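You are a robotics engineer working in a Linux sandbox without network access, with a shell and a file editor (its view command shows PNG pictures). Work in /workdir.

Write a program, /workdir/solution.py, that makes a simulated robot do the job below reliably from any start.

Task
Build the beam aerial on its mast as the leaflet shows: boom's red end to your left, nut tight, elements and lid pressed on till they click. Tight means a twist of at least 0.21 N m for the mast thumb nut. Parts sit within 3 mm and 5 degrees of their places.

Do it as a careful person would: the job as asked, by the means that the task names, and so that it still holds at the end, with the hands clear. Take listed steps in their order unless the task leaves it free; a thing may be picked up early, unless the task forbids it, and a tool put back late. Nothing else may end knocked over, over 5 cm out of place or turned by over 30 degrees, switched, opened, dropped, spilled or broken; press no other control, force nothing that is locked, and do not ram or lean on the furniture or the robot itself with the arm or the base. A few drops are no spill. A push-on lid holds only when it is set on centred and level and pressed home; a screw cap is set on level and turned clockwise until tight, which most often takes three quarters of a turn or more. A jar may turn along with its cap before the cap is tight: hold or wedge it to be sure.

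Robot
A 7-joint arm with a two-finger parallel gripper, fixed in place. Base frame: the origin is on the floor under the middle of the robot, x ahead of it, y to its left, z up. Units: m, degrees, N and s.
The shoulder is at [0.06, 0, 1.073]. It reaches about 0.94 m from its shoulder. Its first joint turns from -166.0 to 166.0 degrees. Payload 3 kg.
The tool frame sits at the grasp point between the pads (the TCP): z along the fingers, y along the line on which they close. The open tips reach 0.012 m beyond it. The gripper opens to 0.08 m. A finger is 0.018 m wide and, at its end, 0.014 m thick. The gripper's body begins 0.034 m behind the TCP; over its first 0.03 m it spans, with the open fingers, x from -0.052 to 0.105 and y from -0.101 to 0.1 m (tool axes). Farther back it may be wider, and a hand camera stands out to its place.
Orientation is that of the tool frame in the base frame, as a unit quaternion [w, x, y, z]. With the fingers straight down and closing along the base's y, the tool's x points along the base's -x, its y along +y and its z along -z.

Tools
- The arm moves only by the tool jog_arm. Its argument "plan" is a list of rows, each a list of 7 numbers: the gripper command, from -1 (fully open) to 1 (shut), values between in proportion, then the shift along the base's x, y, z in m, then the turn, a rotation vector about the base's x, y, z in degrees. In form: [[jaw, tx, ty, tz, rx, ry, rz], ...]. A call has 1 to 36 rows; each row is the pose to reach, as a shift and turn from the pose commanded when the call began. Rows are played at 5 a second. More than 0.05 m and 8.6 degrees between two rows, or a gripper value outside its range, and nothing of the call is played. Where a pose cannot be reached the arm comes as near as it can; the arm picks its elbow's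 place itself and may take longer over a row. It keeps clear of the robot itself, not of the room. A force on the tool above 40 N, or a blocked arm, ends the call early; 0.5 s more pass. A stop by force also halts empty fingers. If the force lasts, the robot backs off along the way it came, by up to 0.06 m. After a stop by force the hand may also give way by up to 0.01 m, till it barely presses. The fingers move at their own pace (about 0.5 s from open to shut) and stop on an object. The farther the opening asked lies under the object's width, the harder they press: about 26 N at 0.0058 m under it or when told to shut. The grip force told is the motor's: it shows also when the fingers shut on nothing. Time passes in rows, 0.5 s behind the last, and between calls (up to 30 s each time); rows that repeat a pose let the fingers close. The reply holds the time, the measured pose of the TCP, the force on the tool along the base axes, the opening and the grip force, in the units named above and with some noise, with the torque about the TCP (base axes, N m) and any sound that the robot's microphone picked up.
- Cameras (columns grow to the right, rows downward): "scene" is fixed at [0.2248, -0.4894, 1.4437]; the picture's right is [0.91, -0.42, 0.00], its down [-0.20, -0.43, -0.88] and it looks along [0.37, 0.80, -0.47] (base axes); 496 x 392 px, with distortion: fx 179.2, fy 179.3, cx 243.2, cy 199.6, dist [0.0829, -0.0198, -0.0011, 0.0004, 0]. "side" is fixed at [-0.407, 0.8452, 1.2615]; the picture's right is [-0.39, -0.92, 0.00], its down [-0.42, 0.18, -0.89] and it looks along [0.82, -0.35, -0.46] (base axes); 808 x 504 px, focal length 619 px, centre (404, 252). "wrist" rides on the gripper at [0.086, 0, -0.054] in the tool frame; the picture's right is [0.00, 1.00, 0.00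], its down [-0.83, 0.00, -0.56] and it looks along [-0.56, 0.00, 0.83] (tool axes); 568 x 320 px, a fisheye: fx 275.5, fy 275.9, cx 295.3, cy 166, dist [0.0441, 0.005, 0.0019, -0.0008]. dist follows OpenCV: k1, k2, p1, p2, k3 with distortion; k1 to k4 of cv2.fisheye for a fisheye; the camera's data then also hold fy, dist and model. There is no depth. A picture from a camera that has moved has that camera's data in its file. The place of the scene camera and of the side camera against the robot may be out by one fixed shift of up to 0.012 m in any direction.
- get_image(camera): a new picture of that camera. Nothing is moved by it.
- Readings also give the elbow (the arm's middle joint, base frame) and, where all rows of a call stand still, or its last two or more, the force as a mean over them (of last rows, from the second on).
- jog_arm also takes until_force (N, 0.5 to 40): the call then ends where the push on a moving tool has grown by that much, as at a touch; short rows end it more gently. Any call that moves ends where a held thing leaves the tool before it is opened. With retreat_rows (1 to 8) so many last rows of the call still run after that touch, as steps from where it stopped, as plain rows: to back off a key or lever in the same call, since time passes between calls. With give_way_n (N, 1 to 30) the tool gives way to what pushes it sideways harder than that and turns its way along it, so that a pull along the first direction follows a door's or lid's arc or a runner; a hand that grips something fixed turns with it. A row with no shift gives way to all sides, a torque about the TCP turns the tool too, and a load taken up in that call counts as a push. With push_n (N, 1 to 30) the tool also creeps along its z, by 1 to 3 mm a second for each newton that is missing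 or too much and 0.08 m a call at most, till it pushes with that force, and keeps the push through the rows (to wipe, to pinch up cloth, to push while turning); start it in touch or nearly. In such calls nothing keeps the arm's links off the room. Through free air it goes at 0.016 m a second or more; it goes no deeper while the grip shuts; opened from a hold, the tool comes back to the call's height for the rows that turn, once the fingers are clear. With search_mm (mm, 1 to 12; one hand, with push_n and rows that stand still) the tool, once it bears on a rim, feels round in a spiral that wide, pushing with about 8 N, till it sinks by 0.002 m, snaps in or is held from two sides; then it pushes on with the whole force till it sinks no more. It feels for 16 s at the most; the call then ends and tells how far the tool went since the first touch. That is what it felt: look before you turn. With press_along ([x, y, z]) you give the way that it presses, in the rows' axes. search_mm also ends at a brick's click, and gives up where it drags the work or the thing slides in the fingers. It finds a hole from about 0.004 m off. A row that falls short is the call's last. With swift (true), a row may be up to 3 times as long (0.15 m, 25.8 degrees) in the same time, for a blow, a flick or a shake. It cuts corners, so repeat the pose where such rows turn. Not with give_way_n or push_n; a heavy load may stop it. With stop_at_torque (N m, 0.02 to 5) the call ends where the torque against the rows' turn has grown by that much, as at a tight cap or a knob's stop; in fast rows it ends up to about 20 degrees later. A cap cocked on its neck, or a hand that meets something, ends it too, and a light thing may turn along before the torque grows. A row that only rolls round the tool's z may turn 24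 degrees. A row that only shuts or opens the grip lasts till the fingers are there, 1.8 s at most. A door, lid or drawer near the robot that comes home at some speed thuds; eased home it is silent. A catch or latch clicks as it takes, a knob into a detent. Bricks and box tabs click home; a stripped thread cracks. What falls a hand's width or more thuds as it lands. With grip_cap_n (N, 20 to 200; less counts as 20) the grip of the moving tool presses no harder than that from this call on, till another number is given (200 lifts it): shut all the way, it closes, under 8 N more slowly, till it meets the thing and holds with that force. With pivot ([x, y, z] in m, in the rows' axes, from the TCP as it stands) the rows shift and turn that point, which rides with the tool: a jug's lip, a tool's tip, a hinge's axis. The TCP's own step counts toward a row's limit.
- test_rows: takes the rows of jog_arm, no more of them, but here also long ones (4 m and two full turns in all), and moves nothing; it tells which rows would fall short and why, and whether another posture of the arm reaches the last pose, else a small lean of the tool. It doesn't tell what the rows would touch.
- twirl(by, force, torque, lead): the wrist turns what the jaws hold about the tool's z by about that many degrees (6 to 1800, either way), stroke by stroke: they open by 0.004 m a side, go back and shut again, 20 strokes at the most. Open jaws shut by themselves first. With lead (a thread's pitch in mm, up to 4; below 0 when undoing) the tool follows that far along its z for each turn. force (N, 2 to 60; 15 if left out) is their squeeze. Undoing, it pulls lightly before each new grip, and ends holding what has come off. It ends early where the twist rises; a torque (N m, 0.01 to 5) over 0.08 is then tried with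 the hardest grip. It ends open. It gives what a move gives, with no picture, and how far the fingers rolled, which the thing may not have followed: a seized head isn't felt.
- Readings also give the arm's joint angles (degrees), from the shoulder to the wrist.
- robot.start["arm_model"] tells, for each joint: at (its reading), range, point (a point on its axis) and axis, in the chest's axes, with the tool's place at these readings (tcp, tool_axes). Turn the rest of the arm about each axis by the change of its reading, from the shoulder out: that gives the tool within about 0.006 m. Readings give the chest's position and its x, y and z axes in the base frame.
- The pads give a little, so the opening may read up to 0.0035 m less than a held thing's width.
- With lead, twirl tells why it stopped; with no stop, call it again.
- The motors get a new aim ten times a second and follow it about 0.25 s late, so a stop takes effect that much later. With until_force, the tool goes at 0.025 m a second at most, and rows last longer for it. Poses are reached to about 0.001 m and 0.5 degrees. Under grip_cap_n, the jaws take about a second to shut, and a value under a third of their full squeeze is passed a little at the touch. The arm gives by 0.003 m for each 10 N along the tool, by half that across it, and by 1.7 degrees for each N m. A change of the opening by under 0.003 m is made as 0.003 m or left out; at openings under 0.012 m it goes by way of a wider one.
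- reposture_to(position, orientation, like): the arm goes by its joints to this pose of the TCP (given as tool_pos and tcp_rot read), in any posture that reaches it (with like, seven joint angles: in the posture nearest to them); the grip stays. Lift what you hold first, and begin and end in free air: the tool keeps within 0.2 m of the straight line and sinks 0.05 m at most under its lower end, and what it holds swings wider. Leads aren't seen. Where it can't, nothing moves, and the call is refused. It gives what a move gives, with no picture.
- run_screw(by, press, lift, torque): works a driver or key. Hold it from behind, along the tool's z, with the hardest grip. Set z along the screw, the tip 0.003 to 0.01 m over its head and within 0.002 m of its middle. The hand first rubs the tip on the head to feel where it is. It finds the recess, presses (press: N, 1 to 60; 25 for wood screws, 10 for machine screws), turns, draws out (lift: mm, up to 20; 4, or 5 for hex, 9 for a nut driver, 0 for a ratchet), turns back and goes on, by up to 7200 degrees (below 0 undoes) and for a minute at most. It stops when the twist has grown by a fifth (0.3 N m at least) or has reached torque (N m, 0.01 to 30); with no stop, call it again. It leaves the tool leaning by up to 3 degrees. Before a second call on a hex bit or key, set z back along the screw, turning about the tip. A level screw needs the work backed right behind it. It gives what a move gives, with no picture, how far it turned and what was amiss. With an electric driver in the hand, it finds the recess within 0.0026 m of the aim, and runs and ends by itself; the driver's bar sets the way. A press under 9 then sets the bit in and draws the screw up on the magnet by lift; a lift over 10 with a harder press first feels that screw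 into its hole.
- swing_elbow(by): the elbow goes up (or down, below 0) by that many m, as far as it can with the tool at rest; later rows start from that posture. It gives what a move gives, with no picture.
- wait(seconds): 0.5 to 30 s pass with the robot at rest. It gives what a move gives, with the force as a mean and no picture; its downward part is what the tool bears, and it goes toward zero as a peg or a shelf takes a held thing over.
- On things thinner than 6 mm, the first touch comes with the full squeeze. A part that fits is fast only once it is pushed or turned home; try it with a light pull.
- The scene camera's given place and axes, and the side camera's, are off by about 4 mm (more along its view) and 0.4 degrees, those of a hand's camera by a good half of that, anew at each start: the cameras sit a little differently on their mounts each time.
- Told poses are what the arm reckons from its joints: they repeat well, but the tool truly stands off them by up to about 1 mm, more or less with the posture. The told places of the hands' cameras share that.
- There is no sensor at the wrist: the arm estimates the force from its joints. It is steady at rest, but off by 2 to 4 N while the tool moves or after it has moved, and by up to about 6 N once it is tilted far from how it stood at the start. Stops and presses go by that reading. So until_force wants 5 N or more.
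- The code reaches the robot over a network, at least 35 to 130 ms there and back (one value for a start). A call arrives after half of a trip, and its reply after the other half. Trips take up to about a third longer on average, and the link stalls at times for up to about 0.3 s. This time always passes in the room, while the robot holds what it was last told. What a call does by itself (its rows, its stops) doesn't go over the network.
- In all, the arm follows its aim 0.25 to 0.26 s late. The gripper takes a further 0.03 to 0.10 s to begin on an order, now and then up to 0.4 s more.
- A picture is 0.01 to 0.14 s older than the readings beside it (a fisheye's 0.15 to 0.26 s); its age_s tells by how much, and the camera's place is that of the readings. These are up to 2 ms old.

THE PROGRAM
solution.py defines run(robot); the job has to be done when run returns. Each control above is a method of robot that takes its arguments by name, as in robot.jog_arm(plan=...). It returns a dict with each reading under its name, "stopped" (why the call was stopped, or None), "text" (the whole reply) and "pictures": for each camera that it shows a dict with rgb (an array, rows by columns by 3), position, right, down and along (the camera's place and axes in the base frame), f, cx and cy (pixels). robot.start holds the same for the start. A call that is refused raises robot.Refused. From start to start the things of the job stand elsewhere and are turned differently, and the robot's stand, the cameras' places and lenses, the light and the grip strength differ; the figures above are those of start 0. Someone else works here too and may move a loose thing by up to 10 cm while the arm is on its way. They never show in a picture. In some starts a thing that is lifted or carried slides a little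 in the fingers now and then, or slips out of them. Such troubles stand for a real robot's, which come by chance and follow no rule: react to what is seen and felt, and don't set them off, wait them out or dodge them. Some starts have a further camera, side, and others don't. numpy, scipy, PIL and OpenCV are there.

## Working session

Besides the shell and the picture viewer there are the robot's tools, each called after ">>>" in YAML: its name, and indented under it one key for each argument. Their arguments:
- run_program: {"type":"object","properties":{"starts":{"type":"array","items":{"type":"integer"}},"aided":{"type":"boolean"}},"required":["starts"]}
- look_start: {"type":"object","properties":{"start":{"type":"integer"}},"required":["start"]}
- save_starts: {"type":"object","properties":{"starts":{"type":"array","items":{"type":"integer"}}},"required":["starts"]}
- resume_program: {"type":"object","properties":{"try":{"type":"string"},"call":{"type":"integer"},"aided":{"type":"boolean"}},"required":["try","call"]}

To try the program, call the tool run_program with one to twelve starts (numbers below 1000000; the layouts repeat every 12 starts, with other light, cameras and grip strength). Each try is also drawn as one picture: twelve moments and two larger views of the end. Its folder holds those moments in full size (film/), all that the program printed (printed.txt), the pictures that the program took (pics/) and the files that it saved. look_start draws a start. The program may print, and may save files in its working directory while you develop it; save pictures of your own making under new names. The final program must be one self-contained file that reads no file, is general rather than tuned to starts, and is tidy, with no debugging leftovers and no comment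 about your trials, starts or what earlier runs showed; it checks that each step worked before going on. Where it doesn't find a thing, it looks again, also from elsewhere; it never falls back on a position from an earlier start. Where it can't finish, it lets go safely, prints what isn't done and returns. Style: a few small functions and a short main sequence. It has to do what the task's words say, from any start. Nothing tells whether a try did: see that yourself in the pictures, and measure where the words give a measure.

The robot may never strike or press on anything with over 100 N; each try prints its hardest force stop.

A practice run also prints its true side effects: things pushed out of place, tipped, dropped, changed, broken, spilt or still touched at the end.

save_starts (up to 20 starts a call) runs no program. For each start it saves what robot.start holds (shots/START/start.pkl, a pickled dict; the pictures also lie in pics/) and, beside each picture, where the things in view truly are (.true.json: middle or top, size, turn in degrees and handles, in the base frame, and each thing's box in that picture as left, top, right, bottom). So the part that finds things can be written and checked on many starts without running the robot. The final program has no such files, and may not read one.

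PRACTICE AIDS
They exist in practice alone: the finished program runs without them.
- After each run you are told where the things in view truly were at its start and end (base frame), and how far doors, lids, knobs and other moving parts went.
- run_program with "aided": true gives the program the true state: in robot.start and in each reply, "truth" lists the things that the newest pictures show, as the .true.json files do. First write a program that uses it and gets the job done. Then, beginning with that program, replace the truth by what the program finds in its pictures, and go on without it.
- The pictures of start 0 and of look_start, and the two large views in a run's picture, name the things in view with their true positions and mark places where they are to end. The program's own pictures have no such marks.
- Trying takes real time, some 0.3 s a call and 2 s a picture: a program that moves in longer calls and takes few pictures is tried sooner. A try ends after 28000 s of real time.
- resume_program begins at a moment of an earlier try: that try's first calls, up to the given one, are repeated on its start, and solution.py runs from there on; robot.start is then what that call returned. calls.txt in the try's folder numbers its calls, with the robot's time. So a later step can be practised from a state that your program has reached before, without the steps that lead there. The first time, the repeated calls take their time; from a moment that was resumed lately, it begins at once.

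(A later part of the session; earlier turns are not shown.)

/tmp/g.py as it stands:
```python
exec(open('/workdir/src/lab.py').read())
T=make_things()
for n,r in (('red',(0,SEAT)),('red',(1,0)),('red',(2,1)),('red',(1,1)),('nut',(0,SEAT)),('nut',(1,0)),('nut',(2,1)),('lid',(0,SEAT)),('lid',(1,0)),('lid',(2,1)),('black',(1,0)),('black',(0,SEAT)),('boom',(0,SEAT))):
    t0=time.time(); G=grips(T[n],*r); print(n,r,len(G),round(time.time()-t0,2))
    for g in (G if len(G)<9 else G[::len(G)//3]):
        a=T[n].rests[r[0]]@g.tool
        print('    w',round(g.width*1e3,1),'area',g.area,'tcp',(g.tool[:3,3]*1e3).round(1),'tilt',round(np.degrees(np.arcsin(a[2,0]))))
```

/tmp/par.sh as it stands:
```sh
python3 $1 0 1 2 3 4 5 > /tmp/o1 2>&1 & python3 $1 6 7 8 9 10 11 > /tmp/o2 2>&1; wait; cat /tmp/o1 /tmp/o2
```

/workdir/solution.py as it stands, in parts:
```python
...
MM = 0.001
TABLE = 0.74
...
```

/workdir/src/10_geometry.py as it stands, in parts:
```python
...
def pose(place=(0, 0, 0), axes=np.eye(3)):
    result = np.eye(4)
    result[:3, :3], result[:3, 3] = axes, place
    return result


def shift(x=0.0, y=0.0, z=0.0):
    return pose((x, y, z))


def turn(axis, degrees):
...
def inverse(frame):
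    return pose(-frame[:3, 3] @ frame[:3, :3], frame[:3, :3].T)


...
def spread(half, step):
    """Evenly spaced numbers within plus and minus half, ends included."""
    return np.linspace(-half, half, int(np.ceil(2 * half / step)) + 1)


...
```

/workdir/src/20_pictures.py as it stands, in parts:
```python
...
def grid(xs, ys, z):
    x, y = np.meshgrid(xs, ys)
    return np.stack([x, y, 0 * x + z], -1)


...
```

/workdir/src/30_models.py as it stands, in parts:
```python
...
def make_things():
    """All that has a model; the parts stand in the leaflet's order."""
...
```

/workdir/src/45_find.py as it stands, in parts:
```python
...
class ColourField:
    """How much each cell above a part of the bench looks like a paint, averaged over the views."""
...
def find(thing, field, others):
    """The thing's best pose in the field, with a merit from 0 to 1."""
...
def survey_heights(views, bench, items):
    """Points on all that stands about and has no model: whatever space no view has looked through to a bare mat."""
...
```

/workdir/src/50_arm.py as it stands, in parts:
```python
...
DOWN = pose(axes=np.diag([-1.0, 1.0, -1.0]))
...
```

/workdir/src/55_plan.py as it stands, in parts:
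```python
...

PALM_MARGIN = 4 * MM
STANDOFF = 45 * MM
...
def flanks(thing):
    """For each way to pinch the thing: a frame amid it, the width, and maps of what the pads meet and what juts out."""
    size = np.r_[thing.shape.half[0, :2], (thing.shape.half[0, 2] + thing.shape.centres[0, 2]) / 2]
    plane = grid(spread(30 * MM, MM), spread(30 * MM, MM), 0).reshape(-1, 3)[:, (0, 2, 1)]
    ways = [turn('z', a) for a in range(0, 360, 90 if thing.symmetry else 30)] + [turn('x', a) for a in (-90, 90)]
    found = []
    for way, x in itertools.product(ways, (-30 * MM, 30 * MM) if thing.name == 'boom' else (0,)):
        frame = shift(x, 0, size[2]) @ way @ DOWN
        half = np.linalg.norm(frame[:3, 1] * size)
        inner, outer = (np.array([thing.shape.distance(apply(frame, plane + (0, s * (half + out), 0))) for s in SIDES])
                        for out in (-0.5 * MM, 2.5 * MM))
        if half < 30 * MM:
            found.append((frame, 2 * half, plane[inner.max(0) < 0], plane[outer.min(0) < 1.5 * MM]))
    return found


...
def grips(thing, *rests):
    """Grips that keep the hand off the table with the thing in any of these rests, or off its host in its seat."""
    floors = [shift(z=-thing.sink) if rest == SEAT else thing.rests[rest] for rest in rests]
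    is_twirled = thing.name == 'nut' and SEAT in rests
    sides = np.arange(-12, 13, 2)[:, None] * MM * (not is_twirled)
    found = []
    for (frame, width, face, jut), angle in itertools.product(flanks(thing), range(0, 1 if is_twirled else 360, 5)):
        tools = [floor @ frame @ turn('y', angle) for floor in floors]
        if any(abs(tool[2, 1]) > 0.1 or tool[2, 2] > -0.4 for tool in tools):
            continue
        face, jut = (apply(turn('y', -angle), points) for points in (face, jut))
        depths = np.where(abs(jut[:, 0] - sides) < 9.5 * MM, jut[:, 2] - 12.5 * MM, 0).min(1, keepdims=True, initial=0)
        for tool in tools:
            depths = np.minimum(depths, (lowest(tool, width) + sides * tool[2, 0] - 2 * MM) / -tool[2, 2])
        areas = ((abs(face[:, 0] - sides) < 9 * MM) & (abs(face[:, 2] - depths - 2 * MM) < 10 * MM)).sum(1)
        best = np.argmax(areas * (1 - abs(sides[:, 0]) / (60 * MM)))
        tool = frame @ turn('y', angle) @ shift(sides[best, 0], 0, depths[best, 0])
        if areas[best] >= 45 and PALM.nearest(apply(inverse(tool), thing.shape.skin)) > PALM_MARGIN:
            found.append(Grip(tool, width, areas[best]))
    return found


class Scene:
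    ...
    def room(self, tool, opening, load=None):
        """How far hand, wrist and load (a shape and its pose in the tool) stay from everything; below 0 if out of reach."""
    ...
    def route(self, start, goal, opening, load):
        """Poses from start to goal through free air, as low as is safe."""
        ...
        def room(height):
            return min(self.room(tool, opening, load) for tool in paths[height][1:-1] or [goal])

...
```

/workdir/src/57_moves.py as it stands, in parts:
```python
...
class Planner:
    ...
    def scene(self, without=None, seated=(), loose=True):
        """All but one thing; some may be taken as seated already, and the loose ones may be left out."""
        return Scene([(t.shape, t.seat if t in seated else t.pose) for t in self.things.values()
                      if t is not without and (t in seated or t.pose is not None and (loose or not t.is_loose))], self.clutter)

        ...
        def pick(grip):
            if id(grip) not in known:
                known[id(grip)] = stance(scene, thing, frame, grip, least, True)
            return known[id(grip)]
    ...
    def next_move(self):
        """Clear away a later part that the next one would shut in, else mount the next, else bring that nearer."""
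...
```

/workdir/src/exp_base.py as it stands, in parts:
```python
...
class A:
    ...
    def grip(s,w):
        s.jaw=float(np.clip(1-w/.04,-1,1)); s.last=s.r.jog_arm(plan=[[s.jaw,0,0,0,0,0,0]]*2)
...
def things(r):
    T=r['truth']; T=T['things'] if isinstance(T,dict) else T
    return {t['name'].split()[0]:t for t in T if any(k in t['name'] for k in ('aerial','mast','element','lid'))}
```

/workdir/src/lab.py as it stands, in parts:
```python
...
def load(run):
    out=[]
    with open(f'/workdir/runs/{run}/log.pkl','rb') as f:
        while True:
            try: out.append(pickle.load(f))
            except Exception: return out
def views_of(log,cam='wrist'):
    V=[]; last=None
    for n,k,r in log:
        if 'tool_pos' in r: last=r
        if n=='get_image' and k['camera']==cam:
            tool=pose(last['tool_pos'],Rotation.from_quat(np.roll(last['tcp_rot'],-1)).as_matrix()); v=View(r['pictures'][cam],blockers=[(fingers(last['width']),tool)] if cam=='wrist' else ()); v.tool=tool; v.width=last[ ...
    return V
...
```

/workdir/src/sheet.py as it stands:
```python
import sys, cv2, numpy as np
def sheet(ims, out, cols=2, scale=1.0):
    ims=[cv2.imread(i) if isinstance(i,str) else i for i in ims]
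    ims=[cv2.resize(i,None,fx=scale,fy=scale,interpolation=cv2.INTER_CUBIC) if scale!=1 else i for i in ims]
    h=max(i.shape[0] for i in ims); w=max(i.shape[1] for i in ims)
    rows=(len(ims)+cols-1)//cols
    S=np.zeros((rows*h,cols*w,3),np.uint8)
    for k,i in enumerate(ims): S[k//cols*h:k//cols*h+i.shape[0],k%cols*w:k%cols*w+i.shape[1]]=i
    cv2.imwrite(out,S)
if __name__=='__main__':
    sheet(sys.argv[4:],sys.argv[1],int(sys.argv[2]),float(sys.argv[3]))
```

```bash
cd /workdir && export OMP_NUM_THREADS=1 OPENBLAS_NUM_THREADS=1 && cat > /tmp/ed.py <<'E'
def sub(f,a,b,n=1):
    f='/workdir/src/'+f; s=open(f).read(); assert a in s,(f,a); open(f,'w').write(s.replace(a,b,n))
E
python3 - <<'E'
exec(open('/tmp/ed.py').read())
sub('55_plan.py','grid(spread(30 * MM, MM), spread(30 * MM, MM), 0)','grid(*[np.arange(-29.5, 30) * MM] * 2, 0)')
sub('55_plan.py','outer.min(0) < 1.5 * MM','outer.min(0) < 0.7 * MM')
sub('55_plan.py','jut[:, 2] - 12.5 * MM','jut[:, 2] - 12.7 * MM')
sub('55_plan.py','PALM_MARGIN = 4 * MM','PALM_MARGIN = 3 * MM')
sub('55_plan.py','areas[best] >= 45 and','areas[best] >= min(50, len(face) / 4) and')
E
python3 /tmp/g.py | head -42
cat > /tmp/w.py <<'E'
# rebuild the offline worlds with the current perception
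exec(open('/workdir/src/lab.py').read())
for i in map(int,sys.argv[1:]):
    L=load(f'009_start{i}'); V=views_of(L); things=make_things()
    bench,M,cast,P,H=pickle.load(open(f'v/world{i}.pkl','rb'))
    for v in V: v.tones-=np.float32(cast); v.frame=v.told@M
    if i==6:
        F=ColourField(V,bench@shift(0,-.05),.45,.29); m,P['lid']=find(things['lid'],F,[]); print(m,P['lid'][2,2])
    H=survey_heights(V,bench,[(things[n].shape,T) for n,T in P.items()]); print(i,len(H))
    pickle.dump((bench,M,cast,P,H),open(f'v/world{i}.pkl','wb'))
E
bash /tmp/par.sh /tmp/w.py | tr '\n' ' '
cat > /tmp/p.py <<'E'
exec(open('/workdir/src/lab.py').read())
def lean(T): return round(np.degrees(np.arcsin(T[2,0])))
for i in map(int,sys.argv[1:]):
    bench,M,cast,P,H=pickle.load(open(f'v/world{i}.pkl','rb')); things=make_things()
    for n,T in P.items(): things[n].pose=T
    if things['mast'].pose[:3,0]@bench[:3,0]<0: things['mast'].pose=things['mast'].pose@turn('z',180)
    t0=time.time(); line=[]; tool=pose((.408,.126,1.09))@DOWN; worst=1
    try:
        while any(t.is_loose for t in things.values()) and len(line)<40:
            pl=Planner(things,bench,H); m=pl.next_move(); th=m.thing
            a,b=th.pose@m.grip.tool,m.goal@m.grip.tool
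            line.append(f"{th.name.upper() if m.mounts else th.name}{'' if m.mounts else str(th.rest)+'>'}")
            s=pose(m.pick.empty[-1])@a; sc=pl.scene(); r=sc.route(tool,s,m.pick.opening,None); worst=min(worst,min(sc.room(p,m.pick.opening) for p in r[1:-2] or [s]))
            ld=(th.shape,inverse(m.grip.tool)); sc=pl.scene(th); r=sc.route(pose(m.pick.loaded[-1])@a,shift(z=STANDOFF)@b,m.grip.width,ld); worst=min(worst,min(sc.room(p,m.grip.width,ld) for p in r[1:-2] or [s]))
            tool=pose(m.place.empty[-1])@b
            th.pose=m.goal; th.is_loose=not m.mounts
            line[-1]+=f"{'' if m.mounts else th.rest}({lean(a)},{lean(b)}"+(f",c{m.pick.cost:.1f}" if m.pick.cost>.5 else '')+(f",C{m.place.cost:.1f}" if m.place.cost>2.3 else '')+')'
    except Trouble as e: line.append('!!! '+str(e))
    print(i,round(time.time()-t0),len(line),'room',round(worst*1e3),' '.join(line))
E
bash /tmp/par.sh /tmp/p.py
```

```text
red (0, -1) 52 0.06
    w 24.8 area 77 tcp [12.  0. 25.] tilt 0
    w 19.6 area 127 tcp [ 0.   5.3 28. ] tilt 40
    w 24.8 area 64 tcp [13.2 -0.  25.7] tilt -5
    w 19.6 area 190 tcp [ 0.   1.2 25.7] tilt -5
red (1, 0) 4 0.01
    w 24.8 area 51 tcp [-8.4  0.  31.6] tilt 50
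    w 24.8 area 59 tcp [-16.4   0.   21.8] tilt 55
    w 24.8 area 72 tcp [-15.4   0.   23.1] tilt -35
    w 24.8 area 62 tcp [-11.8   0.   28.4] tilt -30
red (2, 1) 4 0.01
    w 24.8 area 124 tcp [-11.9   0.    1.5] tilt 55
    w 24.8 area 95 tcp [-7.3  0.  -3.4] tilt 60
    w 24.8 area 60 tcp [-7.8  0.  -6.4] tilt -40
    w 24.8 area 104 tcp [-12.6   0.    1.3] tilt -35
red (1, 1) 76 0.02
    w 24.8 area 173 tcp [-11.9   0.    8.8] tilt -35
    w 24.8 area 261 tcp [-4.9  0.   6.7] tilt -5
    w 24.6 area 68 tcp [-6.9  7.6 12.3] tilt 25
    w 24.6 area 42 tcp [-12.6 -14.4  12.3] tilt 55
nut (0, -1) 12 0.05
    w 27.2 area 80 tcp [ 0.  0. 15.] tilt 0
    w 27.2 area 80 tcp [ 0.  0. 15.] tilt 0
    w 27.2 area 80 tcp [ 0.  0. 15.] tilt 0
nut (1, 0) 0 0.01
nut (2, 1) 0 0.01
lid (0, -1) 68 0.04
    w 37.8 area 180 tcp [ 0.  0. 14.] tilt 0
    w 31.8 area 121 tcp [ 0.   5.  16.7] tilt 25
    w 37.8 area 98 tcp [-9.6  0.  16.6] tilt 50
    w 31.8 area 153 tcp [ 0.   1.7 15.4] tilt -10
lid (1, 0) 3 0.01
    w 37.8 area 93 tcp [-13.3   0.   16.9] tilt 60
    w 37.8 area 52 tcp [-18.3   0.   16.7] tilt 65
    w 37.8 area 71 tcp [-15.9   0.   16.6] tilt -40
lid (2, 1) 3 0.01
    w 37.8 area 71 tcp [-15.9   0.   -4.8] tilt 50
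    w 37.8 area 92 tcp [-13.3   0.   -5.1] tilt -30
    w 37.8 area 52 tcp [-18.3   0.   -4.9] tilt -25
black (1, 0) 2 0.14
    w 37.4 area 72 tcp [-2.5  0.  31. ] tilt 50
    w 37.4 area 57 tcp [-6.   0.  31.3] tilt -35
0 3016 1 2793 2 2861 3 2726 4 3009 5 2756 0.49127562274230374 -0.9999999999999999 6 2386 7 2219 8 2596 9 2592 10 2553 11 2765 0 25 16 room 10 lid0>0(45,45,c4.1) BOOM(-5,-5) NUT(0,0) green0>0(45,45,c1.8) WHITE(20,20,C2.6) BLACK(-20,-20) red1>0(55,-35) RED(-10,-10) blue0>0(25,25,c0.9) orange1>0(55,-35) ORANGE(-5,-5) YELLOW(0,0) GREEN(0,0) BLUE(0,0) PURPLE(-5,-5) LID(-10,-10,C2.9)
1 31 18 room 10 nut0>0(0,0) lid0>0(25,25,c0.9) BOOM(0,0) NUT(0,0) WHITE(-10,-10) BLACK(-5,-5) red1>1(0,0) red1>0(55,-35,c0.6) RED(0,0) orange1>1(30,30,c2.5) orange1>0(-35,55,c1.4) ORANGE(0,0) YELLOW(-5,-5) GREEN(0,0) blue1>0(-35,55) BLUE(0,0) PURPLE(0,0) LID(0,0)
2 34 20 room 12 green1>1(0,0) BOOM(0,0) NUT(0,0) WHITE(-10,-10) BLACK(-5,-5) yellow0>0(20,20) red1>1(0,0) red1>0(55,-35) RED(0,0) orange1>1(0,0) orange1>0(-30,60,c0.5) ORANGE(0,0) YELLOW(0,0) green1>0(55,-35) GREEN(0,0) blue1>1(0,0) blue1>0(-30,60) BLUE(0,0) PURPLE(0,0) LID(-10,-10)
3 39 22 room 10 nut0>0(-5,-5) lid0>0(-10,-10,c0.5) BOOM(0,0) NUT(0,0) white1>1(0,0) white1>0(-30,60,c1.4) WHITE(-5,-5) BLACK(0,0) red1>1(0,0) red1>0(-30,60,c1.4) RED(0,0) orange1>1(0,0) orange1>0(-35,55) ORANGE(0,0) yellow1>1(0,0,c0.9) yellow1>0(-30,60,c0.8) YELLOW(0,0) green0>0(35,35,c0.6) GREEN(0,0) BLUE(0,0) PURPLE(0,0) LID(0,0)
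4 28 19 room 11 white1>1(0,0) lid0>0(25,25,c1.5) BOOM(0,0) nut0>0(10,10) NUT(0,0) white1>0(-30,60) WHITE(-5,-5) BLACK(-25,-25,c0.6) red1>1(30,30) red1>0(55,-35) RED(0,0) orange1>1(5,5) orange1>0(55,-35,c0.8) ORANGE(0,0) YELLOW(0,0) GREEN(0,0) BLUE(0,0) PURPLE(0,0) LID(10,10)
5 33 19 room 10 white1>1(20,20,c1.0) lid0>0(0,0,c1.1) BOOM(0,0) NUT(0,0) white1>0(-30,60,c1.4) WHITE(-10,-10) BLACK(-5,-5,c0.8) yellow0>0(20,20) red1>1(0,0) red1>0(-30,60) RED(0,0) orange1>1(15,15,c1.4) orange1>0(-30,60,c1.0) ORANGE(0,0) YELLOW(0,0) GREEN(0,0) BLUE(0,0) PURPLE(0,0) LID(0,0)
6 35 22 room 10 nut0>0(0,0) BOOM(0,0) NUT(0,0) WHITE(0,0) BLACK(0,0) red1>1(30,30,c0.9) red1>0(55,-35) RED(0,0) yellow0>0(-20,-20,c0.6) orange1>1(5,5) orange1>0(55,-35,c0.6) ORANGE(0,0) YELLOW(0,0) GREEN(-5,-5) BLUE(0,0) purple1>1(5,5) purple1>0(55,-35,c1.3) PURPLE(-5,-5) lid2>2(5,5,c1.1) lid2>1(50,-40) lid1>0(60,-30) LID(0,0)
7 26 19 room 10 nut0>0(-25,-25,c1.3) BOOM(0,0) NUT(0,0) WHITE(-15,-15) lid0>0(-5,-5,c0.5) BLACK(0,0) red1>0(-30,60) RED(0,0) orange1>1(0,0) orange1>0(-35,55) ORANGE(0,0) blue0>0(40,40,c1.8) yellow1>1(-5,-5) yellow1>0(-35,55) YELLOW(0,0) GREEN(-5,-5) BLUE(-10,-10) PURPLE(-20,-20,c0.7,C2.5) LID(0,0)
8 37 22 room 11 BOOM(0,0) nut0>0(15,15) NUT(0,0) white1>1(0,0) white1>0(55,-35,c0.8) WHITE(-5,-5) BLACK(0,0) red1>1(0,0) red1>0(-35,55) RED(0,0) orange1>1(20,20) orange1>0(-30,60,c0.6) ORANGE(0,0) purple1>1(25,25,c1.5) YELLOW(0,0) GREEN(0,0) blue1>1(-5,-5) blue1>0(-30,60,c1.1) BLUE(0,0) purple1>0(-30,60,c1.2) PURPLE(0,0) !!! the hand cannot get at the lid part
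9 33 20 room 10 black0>0(-10,-10) blue0>0(0,0) BOOM(0,0) NUT(0,0) lid0>0(40,40,c1.3) WHITE(-15,-15) BLACK(-10,-10) red1>1(5,5) red1>0(55,-35) RED(-5,-5) orange1>1(0,0) orange1>0(-35,55,c0.8) ORANGE(0,0) YELLOW(0,0) GREEN(0,0) BLUE(-20,-20,c0.6) purple1>1(0,0) purple1>0(55,-35) PURPLE(0,0) LID(-10,-10)
10 30 20 room 11 white1>1(0,0) yellow1>1(10,10) lid0>0(25,25) BOOM(0,0) NUT(0,0) white1>0(-30,60,c1.4) WHITE(-10,-10) BLACK(-5,-5) red1>1(5,5) red1>0(-35,55) RED(0,0) orange1>1(20,20) orange1>0(-35,55) ORANGE(0,0) yellow1>0(-30,60) YELLOW(0,0) GREEN(0,0) BLUE(0,0) PURPLE(0,0) LID(-5,-5)
11 30 17 room 11 BOOM(0,0) NUT(0,0) lid0>0(20,20,c1.5) WHITE(0,0) purple0>0(20,20,c1.6) BLACK(-15,-15) RED(0,0) orange1>1(25,25) orange1>0(-35,55,c0.7) ORANGE(0,0) YELLOW(0,0) green1>0(55,-35) GREEN(0,0) blue1>0(55,-35) BLUE(0,0) PURPLE(0,0) LID(-5,-5)
```

```bash
cd /workdir && export OMP_NUM_THREADS=1 OPENBLAS_NUM_THREADS=1 && ls runs | tr '\n' ' '; ls runs/007* runs/006* | head -30; grep -h -i -n "twirl" runs/00[5-8]*/calls.txt | head; cat runs/006*/printed.txt | cut -c1-260 | head -50
```

```text
002_start10 003_start0 004_start6 005_start6 006_start6 007_start6 009_start0 009_start1 009_start10 009_start11 009_start2 009_start3 009_start4 009_start5 009_start6 009_start7 009_start8 009_start9 runs/006_start6:
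calls.txt
film
film.png
log.pkl
pics
printed.txt
solution.py

runs/007_start6:
calls.txt
film
film.png
log.pkl
pics
printed.txt
solution.py
50:50 111.8 s twirl
53:53 172.3 s twirl
56:56 208.7 s twirl
50:50 53.6 s twirl
53:53 56.9 s twirl
56:56 60.1 s twirl
63:63 127.5 s twirl
66:66 187.9 s twirl
69:69 235.0 s twirl
at 10.4 [ -69.2 -250.9   13.9] [0.7, -0.8, 0.0] [-0.06, -0.07, 0.13] 0.0301 0.2  {}
shut 11.6 [ -69.2 -251.    13.8] [0.4, -0.8, -0.2] [-0.04, -0.02, -0.04] 0.0147 37.7  {}
lifted 13.1 [ -68.7 -251.2  139.7] [0.8, -1.4, -1.3] [0.18, 0.09, -0.03] 0.0147 38.2  {}
over 20.0 [-29.8  -0.2 103.5] [0.9, -0.7, -1.0] [-0.08, 0.06, 0.08] 0.0147 38.1  {}
go 22.5 [ 0.1 -0.1  2.3] None [54.7, 40.1, -19.5, 103.4, 19.2, 39.6, -110.2]
down 22.5 [-29.8  -0.   73.3] [1.0, -1.8, 3.7] [0.11, 0.0, -0.05] 0.0147 38.2  {}
go 36.2 [ 2.2  2.4 36.1] stopped in row 4: the force on the tool passed its limit at 41 N (the readings are from after the stop); the commanded pose is now the measured one [56.1, 57.3, -39.8, 83.6, 40.8, 54.0, 5.0]
go 37.4 [ 2.7  3.2 34.3] stopped in row 1: the force on the tool passed its limit at 40 N (the readings are from after the stop); the commanded pose is now the measured one [55.9, 57.6, -39.5, 83.2, 40.3, 53.9, 5.5]
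go 38.7 [ 3.5  4.2 54.5] stopped in row 4: the force on the tool passed its limit at 48 N (the readings are from after the stop); the commanded pose is now the measured one [55.7, 57.8, -39.2, 82.5, 39.1, 54.2, 6.8]
at 38.7 [109.7  32.5  69.5] [-1.7, -2.9, 9.8] [0.06, 0.19, -0.08] 0.0448 0.2 stopped in row 4: the force on the tool passed its limit at 48 N (the readings are from af {'stops so far': '3, the hardest at 48 N'}
shut 39.9 [110.1  32.2  65. ] [1.0, 0.5, 0.3] [-0.2, -0.07, -0.01] 0.0 29.5  {'stops so far': '3, the hardest at 48 N'}
lifted 40.9 [110.5  32.1 140.8] [2.1, -2.1, -1.2] [0.02, 0.19, -0.08] 0.0 30.0  {'stops so far': '3, the hardest at 48 N'}
over 47.6 [ -0.2  -0.8 104.6] [1.4, -1.5, 0.7] [0.15, 0.07, 0.04] 0.0 29.0  {'stops so far': '3, the hardest at 48 N'}
go 49.2 [ 0.  -0.3  8.5] stopped in row 5: the force on the tool changed by as much as was asked; the commanded pose now lies on the row's line, as far along as the tool got [64.0, 42.3, -33.7, 101.3, 31.1, 46.3, -29.9]
down 49.2 [ 0.2 -0.2 97.5] [0.1, -2.3, 0.9] [0.14, -0.05, 0.09] 0.0 29.7 stopped in row 5: the force on the tool changed by as much as was asked; the commanded pos {'stops so far': '3, the hardest at 48 N'}
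twirl 53.6 [ 0.1 -0.3 97.5] [0.3, -2.1, 0.6] [0.13, -0.05, 0.06] 0.0 29.2 the jaws are shut, and hold nothing {'stops so far': '3, the hardest at 48 N', 'fingers rolled': 0.0, 'strokes': 0}
twirl 56.9 [ 0.1 -0.3 97.5] [0.2, -1.9, 0.7] [0.11, -0.03, 0.05] 0.0 29.9 the jaws are shut, and hold nothing {'stops so far': '3, the hardest at 48 N', 'fingers rolled': 0.0, 'strokes': 0}
twirl 60.1 [ 0.1 -0.3 97.5] [0.1, -2.0, 0.6] [0.1, -0.05, 0.05] 0.0 29.8 the jaws are shut, and hold nothing {'stops so far': '3, the hardest at 48 N', 'fingers rolled': 0.0, 'strokes': 0}
at 71.2 [ 111.5 -151.7   26.2] [0.2, -1.8, 1.4] [0.36, -0.1, 0.12] 0.0336 0.1  {'stops so far': '3, the hardest at 48 N'}
shut 72.4 [ 111.6 -151.6   26.2] [-0.2, -0.3, 0.6] [0.06, -0.21, 0.07] 0.0192 37.5  {'stops so far': '3, the hardest at 48 N'}
lifted 73.5 [ 111.5 -152.1  140.1] [0.9, -1.1, -2.2] [0.09, -0.02, -0.09] 0.0192 37.7  {'stops so far': '3, the hardest at 48 N'}
over 80.0 [-1.742e+02  1.000e-01  1.044e+02] [0.7, -0.1, 0.9] [0.04, 0.07, 0.05] 0.0192 38.0  {'stops so far': '3, the hardest at 48 N'}
down 81.9 [-174.5    0.3   86.8] [0.6, -0.5, -1.2] [-0.1, -0.01, 0.11] 0.0192 38.3  {'stops so far': '3, the hardest at 48 N'}
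push 84.2 [-174.2   -0.    85.6] [0.6, -0.9, 1.5] [-0.02, -0.05, 0.13] 0.0192 37.8  {'stops so far': '3, the hardest at 48 N'}
push 85.4 [-1.743e+02  1.000e-01  8.450e+01] [1.5, -2.1, -1.7] [0.13, 0.17, 0.13] 0.0192 37.9  {'stops so far': '3, the hardest at 48 N'}
push 86.6 [-1.742e+02  1.000e-01  8.260e+01] [1.8, -2.1, 0.2] [0.18, 0.19, 0.15] 0.0192 37.7  {'stops so far': '3, the hardest at 48 N'}
push 87.8 [-174.4   -0.    81.5] [2.6, -1.5, 1.3] [0.16, 0.21, 0.11] 0.0192 38.5  {'stops so far': '3, the hardest at 48 N'}
push 88.9 [-1.74e+02  1.00e-01  7.96e+01] [3.0, -2.2, 1.6] [0.19, 0.26, 0.2] 0.0192 37.6  {'stops so far': '3, the hardest at 48 N'}
push 90.1 [-1.739e+02  1.000e-01  7.840e+01] [1.7, -2.0, 1.3] [0.14, 0.04, 0.15] 0.0192 37.7  {'stops so far': '3, the hardest at 48 N'}
at 101.5 [ -85.9 -108.1   24.8] [-0.2, -1.5, -0.6] [0.17, 0.01, 0.07] 0.0461 0.1  {'stops so far': '3, the hardest at 48 N'}
shut 102.7 [ -85.8 -108.    25. ] [1.1, -0.8, -1.2] [0.08, 0.12, 0.06] 0.031 37.7  {'stops so far': '3, the hardest at 48 N'}
lifted 103.8 [ -85.6 -107.8  140.1] [0.6, -0.2, -0.9] [-0.13, -0.04, 0.01] 0.031 38.0  {'stops so far': '3, the hardest at 48 N'}
over 108.8 [-127.9    0.5  102.3] [0.6, 0.0, -1.6] [-0.1, -0.02, -0.07] 0.031 38.0  {'stops so far': '3, the hardest at 48 N'}
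down 110.6 [-128.2   -0.2   85.3] [1.4, -0.3, 1.6] [-0.11, 0.06, -0.09] 0.031 37.8  {'stops so far': '3, the hardest at 48 N'}
push 113.0 [-128.4   -0.4   84.6] [1.8, 0.0, 2.1] [-0.14, 0.1, -0.09] 0.031 38.3  {'stops so far': '3, the hardest at 48 N'}
push 114.2 [-128.1   -0.3   83.1] [2.4, 0.5, 3.9] [-0.18, 0.17, -0.1] 0.031 38.0  {'stops so far': '3, the hardest at 48 N'}
push 115.3 [-1.282e+02 -1.000e-01  8.190e+01] [2.3, -0.5, 3.8] [-0.04, 0.22, -0.06] 0.031 37.9  {'stops so far': '3, the hardest at 48 N'}
push 116.5 [-1.282e+02 -1.000e-01  8.130e+01] [2.1, -1.2, 5.0] [-0.06, 0.13, -0.1] 0.031 37.9  {'stops so far': '3, the hardest at 48 N'}
push 117.7 [-127.9   -0.5   80.2] [1.1, -2.0, 6.4] [0.1, 0.02, -0.06] 0.031 37.9  {'stops so far': '3, the hardest at 48 N'}
push 118.9 [-1.281e+02  1.000e-01  7.940e+01] [0.2, -1.4, 8.5] [0.05, -0.03, -0.05] 0.031 37.6  {'stops so far': '3, the hardest at 48 N'}
go 124.3 [-0.6 -1.  -3.9] None [76.3, 33.2, -34.4, 105.6, 24.4, 48.5, -15.1]
at 132.2 [-244.2  120.2   13.9] [-0.3, 0.0, 0.4] [0.02, -0.12, 0.1] 0.0461 0.0  {'stops so far': '3, the hardest at 48 N'}
shut 133.4 [-244.3  119.9   13.8] [-1.4, -0.7, 0.3] [0.15, -0.18, 0.07] 0.0314 38.4  {'stops so far': '3, the hardest at 48 N'}
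lifted 134.8 [-244.5  120.3  139.9] [1.8, 0.1, -0.3] [-0.03, 0.12, 0.15] 0.0314 37.9  {'stops so far': '3, the hardest at 48 N'}
over 141.1 [-128.6   -0.9  113. ] [-0.3, -0.3, 0.3] [0.0, 0.05, 0.08] 0.0314 38.3  {'stops so far': '3, the hardest at 48 N'}
down 142.8 [-128.5    0.2   99. ] [1.3, -2.4, -0.2] [0.0, 0.18, 0.13] 0.0314 37.5  {'stops so far': '3, the hardest at 48 N'}
push 145.1 [-128.5    0.2   98.2] [1.5, -1.5, 0.6] [0.0, 0.09, 0.15] 0.0314 38.1  {'stops so far': '3, the hardest at 48 N'}
push 146.3 [-128.6   -0.    96.6] [1.0, -0.7, 0.8] [-0.05, 0.1, 0.1] 0.0314 37.6  {'stops so far': '3, the hardest at 48 N'}
push 147.4 [-128.6    0.2   94.9] [1.5, -0.6, 2.8] [0.05, 0.24, 0.1] 0.0314 38.4  {'stops so far': '3, the hardest at 48 N'}
push 148.6 [-128.6    0.2   93.8] [0.0, -0.7, 3.1] [0.2, 0.08, 0.02] 0.0314 38.3  {'stops so far': '3, the hardest at 48 N'}
```

```bash
cd /workdir && export OMP_NUM_THREADS=1 OPENBLAS_NUM_THREADS=1 && cat > /tmp/l.py <<'E'
exec(open('/workdir/src/lab.py').read())
L=load(sys.argv[1])
for i,(n,k,r) in enumerate(L):
    if int(sys.argv[2])<=i<=int(sys.argv[3]) and 'tool_pos' in r:
        print(i,n,{a:b for a,b in k.items() if a!='plan'},round(r['t'],1),(np.array(r['tool_pos'])-(0,0,TABLE))*1e3,r['wrist_force'],r['wrist_torque'][2],r['width'],r['joint angles'][6],(r['stopped'] or '')[:70],{a:b for a,b in r.items() if a not in ('t','tool_pos','tcp_rot','wrist_force','wrist_torque','width','finger_force','joint angles','stopped','text','pictures','truth','elbow','chest position','chest axes','stops so far','mean force','arm_model')})
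E
python3 /tmp/l.py 007_start6 56 74 | cut -c1-330
```

```text
Traceback (most recent call last):
  File "/tmp/l.py", line 3, in <module>
    for i,(n,k,r) in enumerate(L):
          ^^^^^^^
ValueError: too many values to unpack (expected 3)
```

```bash
cd /workdir && grep -n -E "twirl|down|over|shut" runs/007*/printed.txt | cut -c1-300 | tail -22; sed -n 56,72p runs/007*/calls.txt | cut -c1-200
```

```text
2:shut 10.8 [110.1  26.7  14.9] [1.3, -2.1, -0.6] [0.23, -0.01, -0.11] 0.0269 37.9  {}
5:shut 28.0 [ -68.8 -250.8   14.2] [0.4, -0.7, 0.7] [0.09, 0.0, -0.07] 0.0147 38.2  {}
7:over 36.6 [-29.4   0.3 103.7] [2.3, -0.6, -1.6] [0.14, 0.19, 0.13] 0.0147 38.1  {}
9:down 39.1 [-29.8   0.3  73.9] [-0.4, -1.9, 4.4] [-0.09, 0.05, 0.04] 0.0147 38.4  {}
12:shut 54.3 [  44.6 -150.4   14.7] [1.9, -0.6, 0.4] [-0.06, 0.24, 0.0] 0.0269 38.4  {}
14:over 62.4 [ -0.3   0.4 104.3] [2.7, -0.1, -0.6] [-0.07, 0.28, 0.0] 0.0269 38.1  {}
16:down 63.9 [ 0.3 -0.  99.8] [0.6, -1.3, 1.7] [0.03, 0.14, 0.09] 0.0269 38.1 stopped in row 4: the force on the tool changed by as much as was asked; the commanded pos {}
17:twirl 127.5 [ 0.4  0.4 97.1] [0.3, -0.6, -0.5] [0.17, 0.13, 0.02] 0.0422 0.0  {'fingers rolled': 1040.0, 'strokes': 7}
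18:twirl 187.9 [-0.1  0.3 95.3] [0.1, -1.5, -0.3] [0.19, -0.04, -0.01] 0.0429 0.0  {'fingers rolled': 900.0, 'strokes': 6}
19:twirl 235.0 [ 0.4 -0.6 94.2] [0.8, -0.2, 0.3] [0.07, 0.12, 0.05] 0.0422 0.0 the twist at the wrist rose to the torque asked for {'fingers rolled': 426.0, 'strokes': 5}
21:shut 246.7 [ 111.3 -151.7   26.8] [3.0, 0.7, -0.8] [-0.18, 0.25, 0.03] 0.0192 37.5  {}
23:over 254.1 [-173.3   -0.1  103.8] [1.5, 0.0, -0.5] [-0.1, 0.2, 0.05] 0.0192 38.3  {}
25:down 255.6 [-173.2    0.1   98.7] [2.9, -1.5, 1.2] [0.02, 0.2, 0.04] 0.0192 37.8 stopped in row 4: the force on the tool changed by as much as was asked; the commanded pos {}
38:shut 281.6 [ -85.6 -107.4   24.9] [2.0, -1.4, -0.8] [0.04, 0.23, -0.06] 0.031 37.7  {}
40:over 287.9 [-127.3    0.8  103.2] [0.6, -1.3, -0.6] [0.09, -0.11, -0.09] 0.031 38.2  {}
42:down 289.3 [-128.3    0.1   99.7] [1.9, -2.0, 0.6] [0.16, 0.18, 0.02] 0.031 37.5 stopped in row 4: the force on the tool changed by as much as was asked; the commanded pos {}
54:shut 315.9 [-244.3  119.4   14.3] [1.3, 0.3, 1.4] [0.01, 0.08, -0.05] 0.0314 38.2  {}
56:over 323.6 [-127.5   -0.4  113.5] [0.6, -0.7, -0.3] [-0.01, -0.02, -0.04] 0.0314 38.3  {}
58:down 324.8 [-127.7   -0.1  111.8] [0.9, -1.3, 0.4] [0.07, 0.03, -0.1] 0.0314 37.8 stopped in row 3: the force on the tool changed by as much as was asked; the commanded pos {}
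68:shut 351.0 [-238.1 -166.5   22.2] [1.7, -1.2, 1.3] [0.07, 0.17, 0.25] 0.024 38.0  {}
56 62.4 s wait
57 62.4 s get_image
58 63.9 s jog_arm
59 65.0 s wait
60 65.0 s get_image
61 66.1 s wait
62 66.2 s get_image
63 127.5 s twirl
64 128.6 s wait
65 128.6 s get_image
66 187.9 s twirl
67 189.0 s wait
68 189.1 s get_image
69 235.0 s twirl
70 236.1 s wait
71 236.2 s get_image
72 237.2 s jog_arm
```

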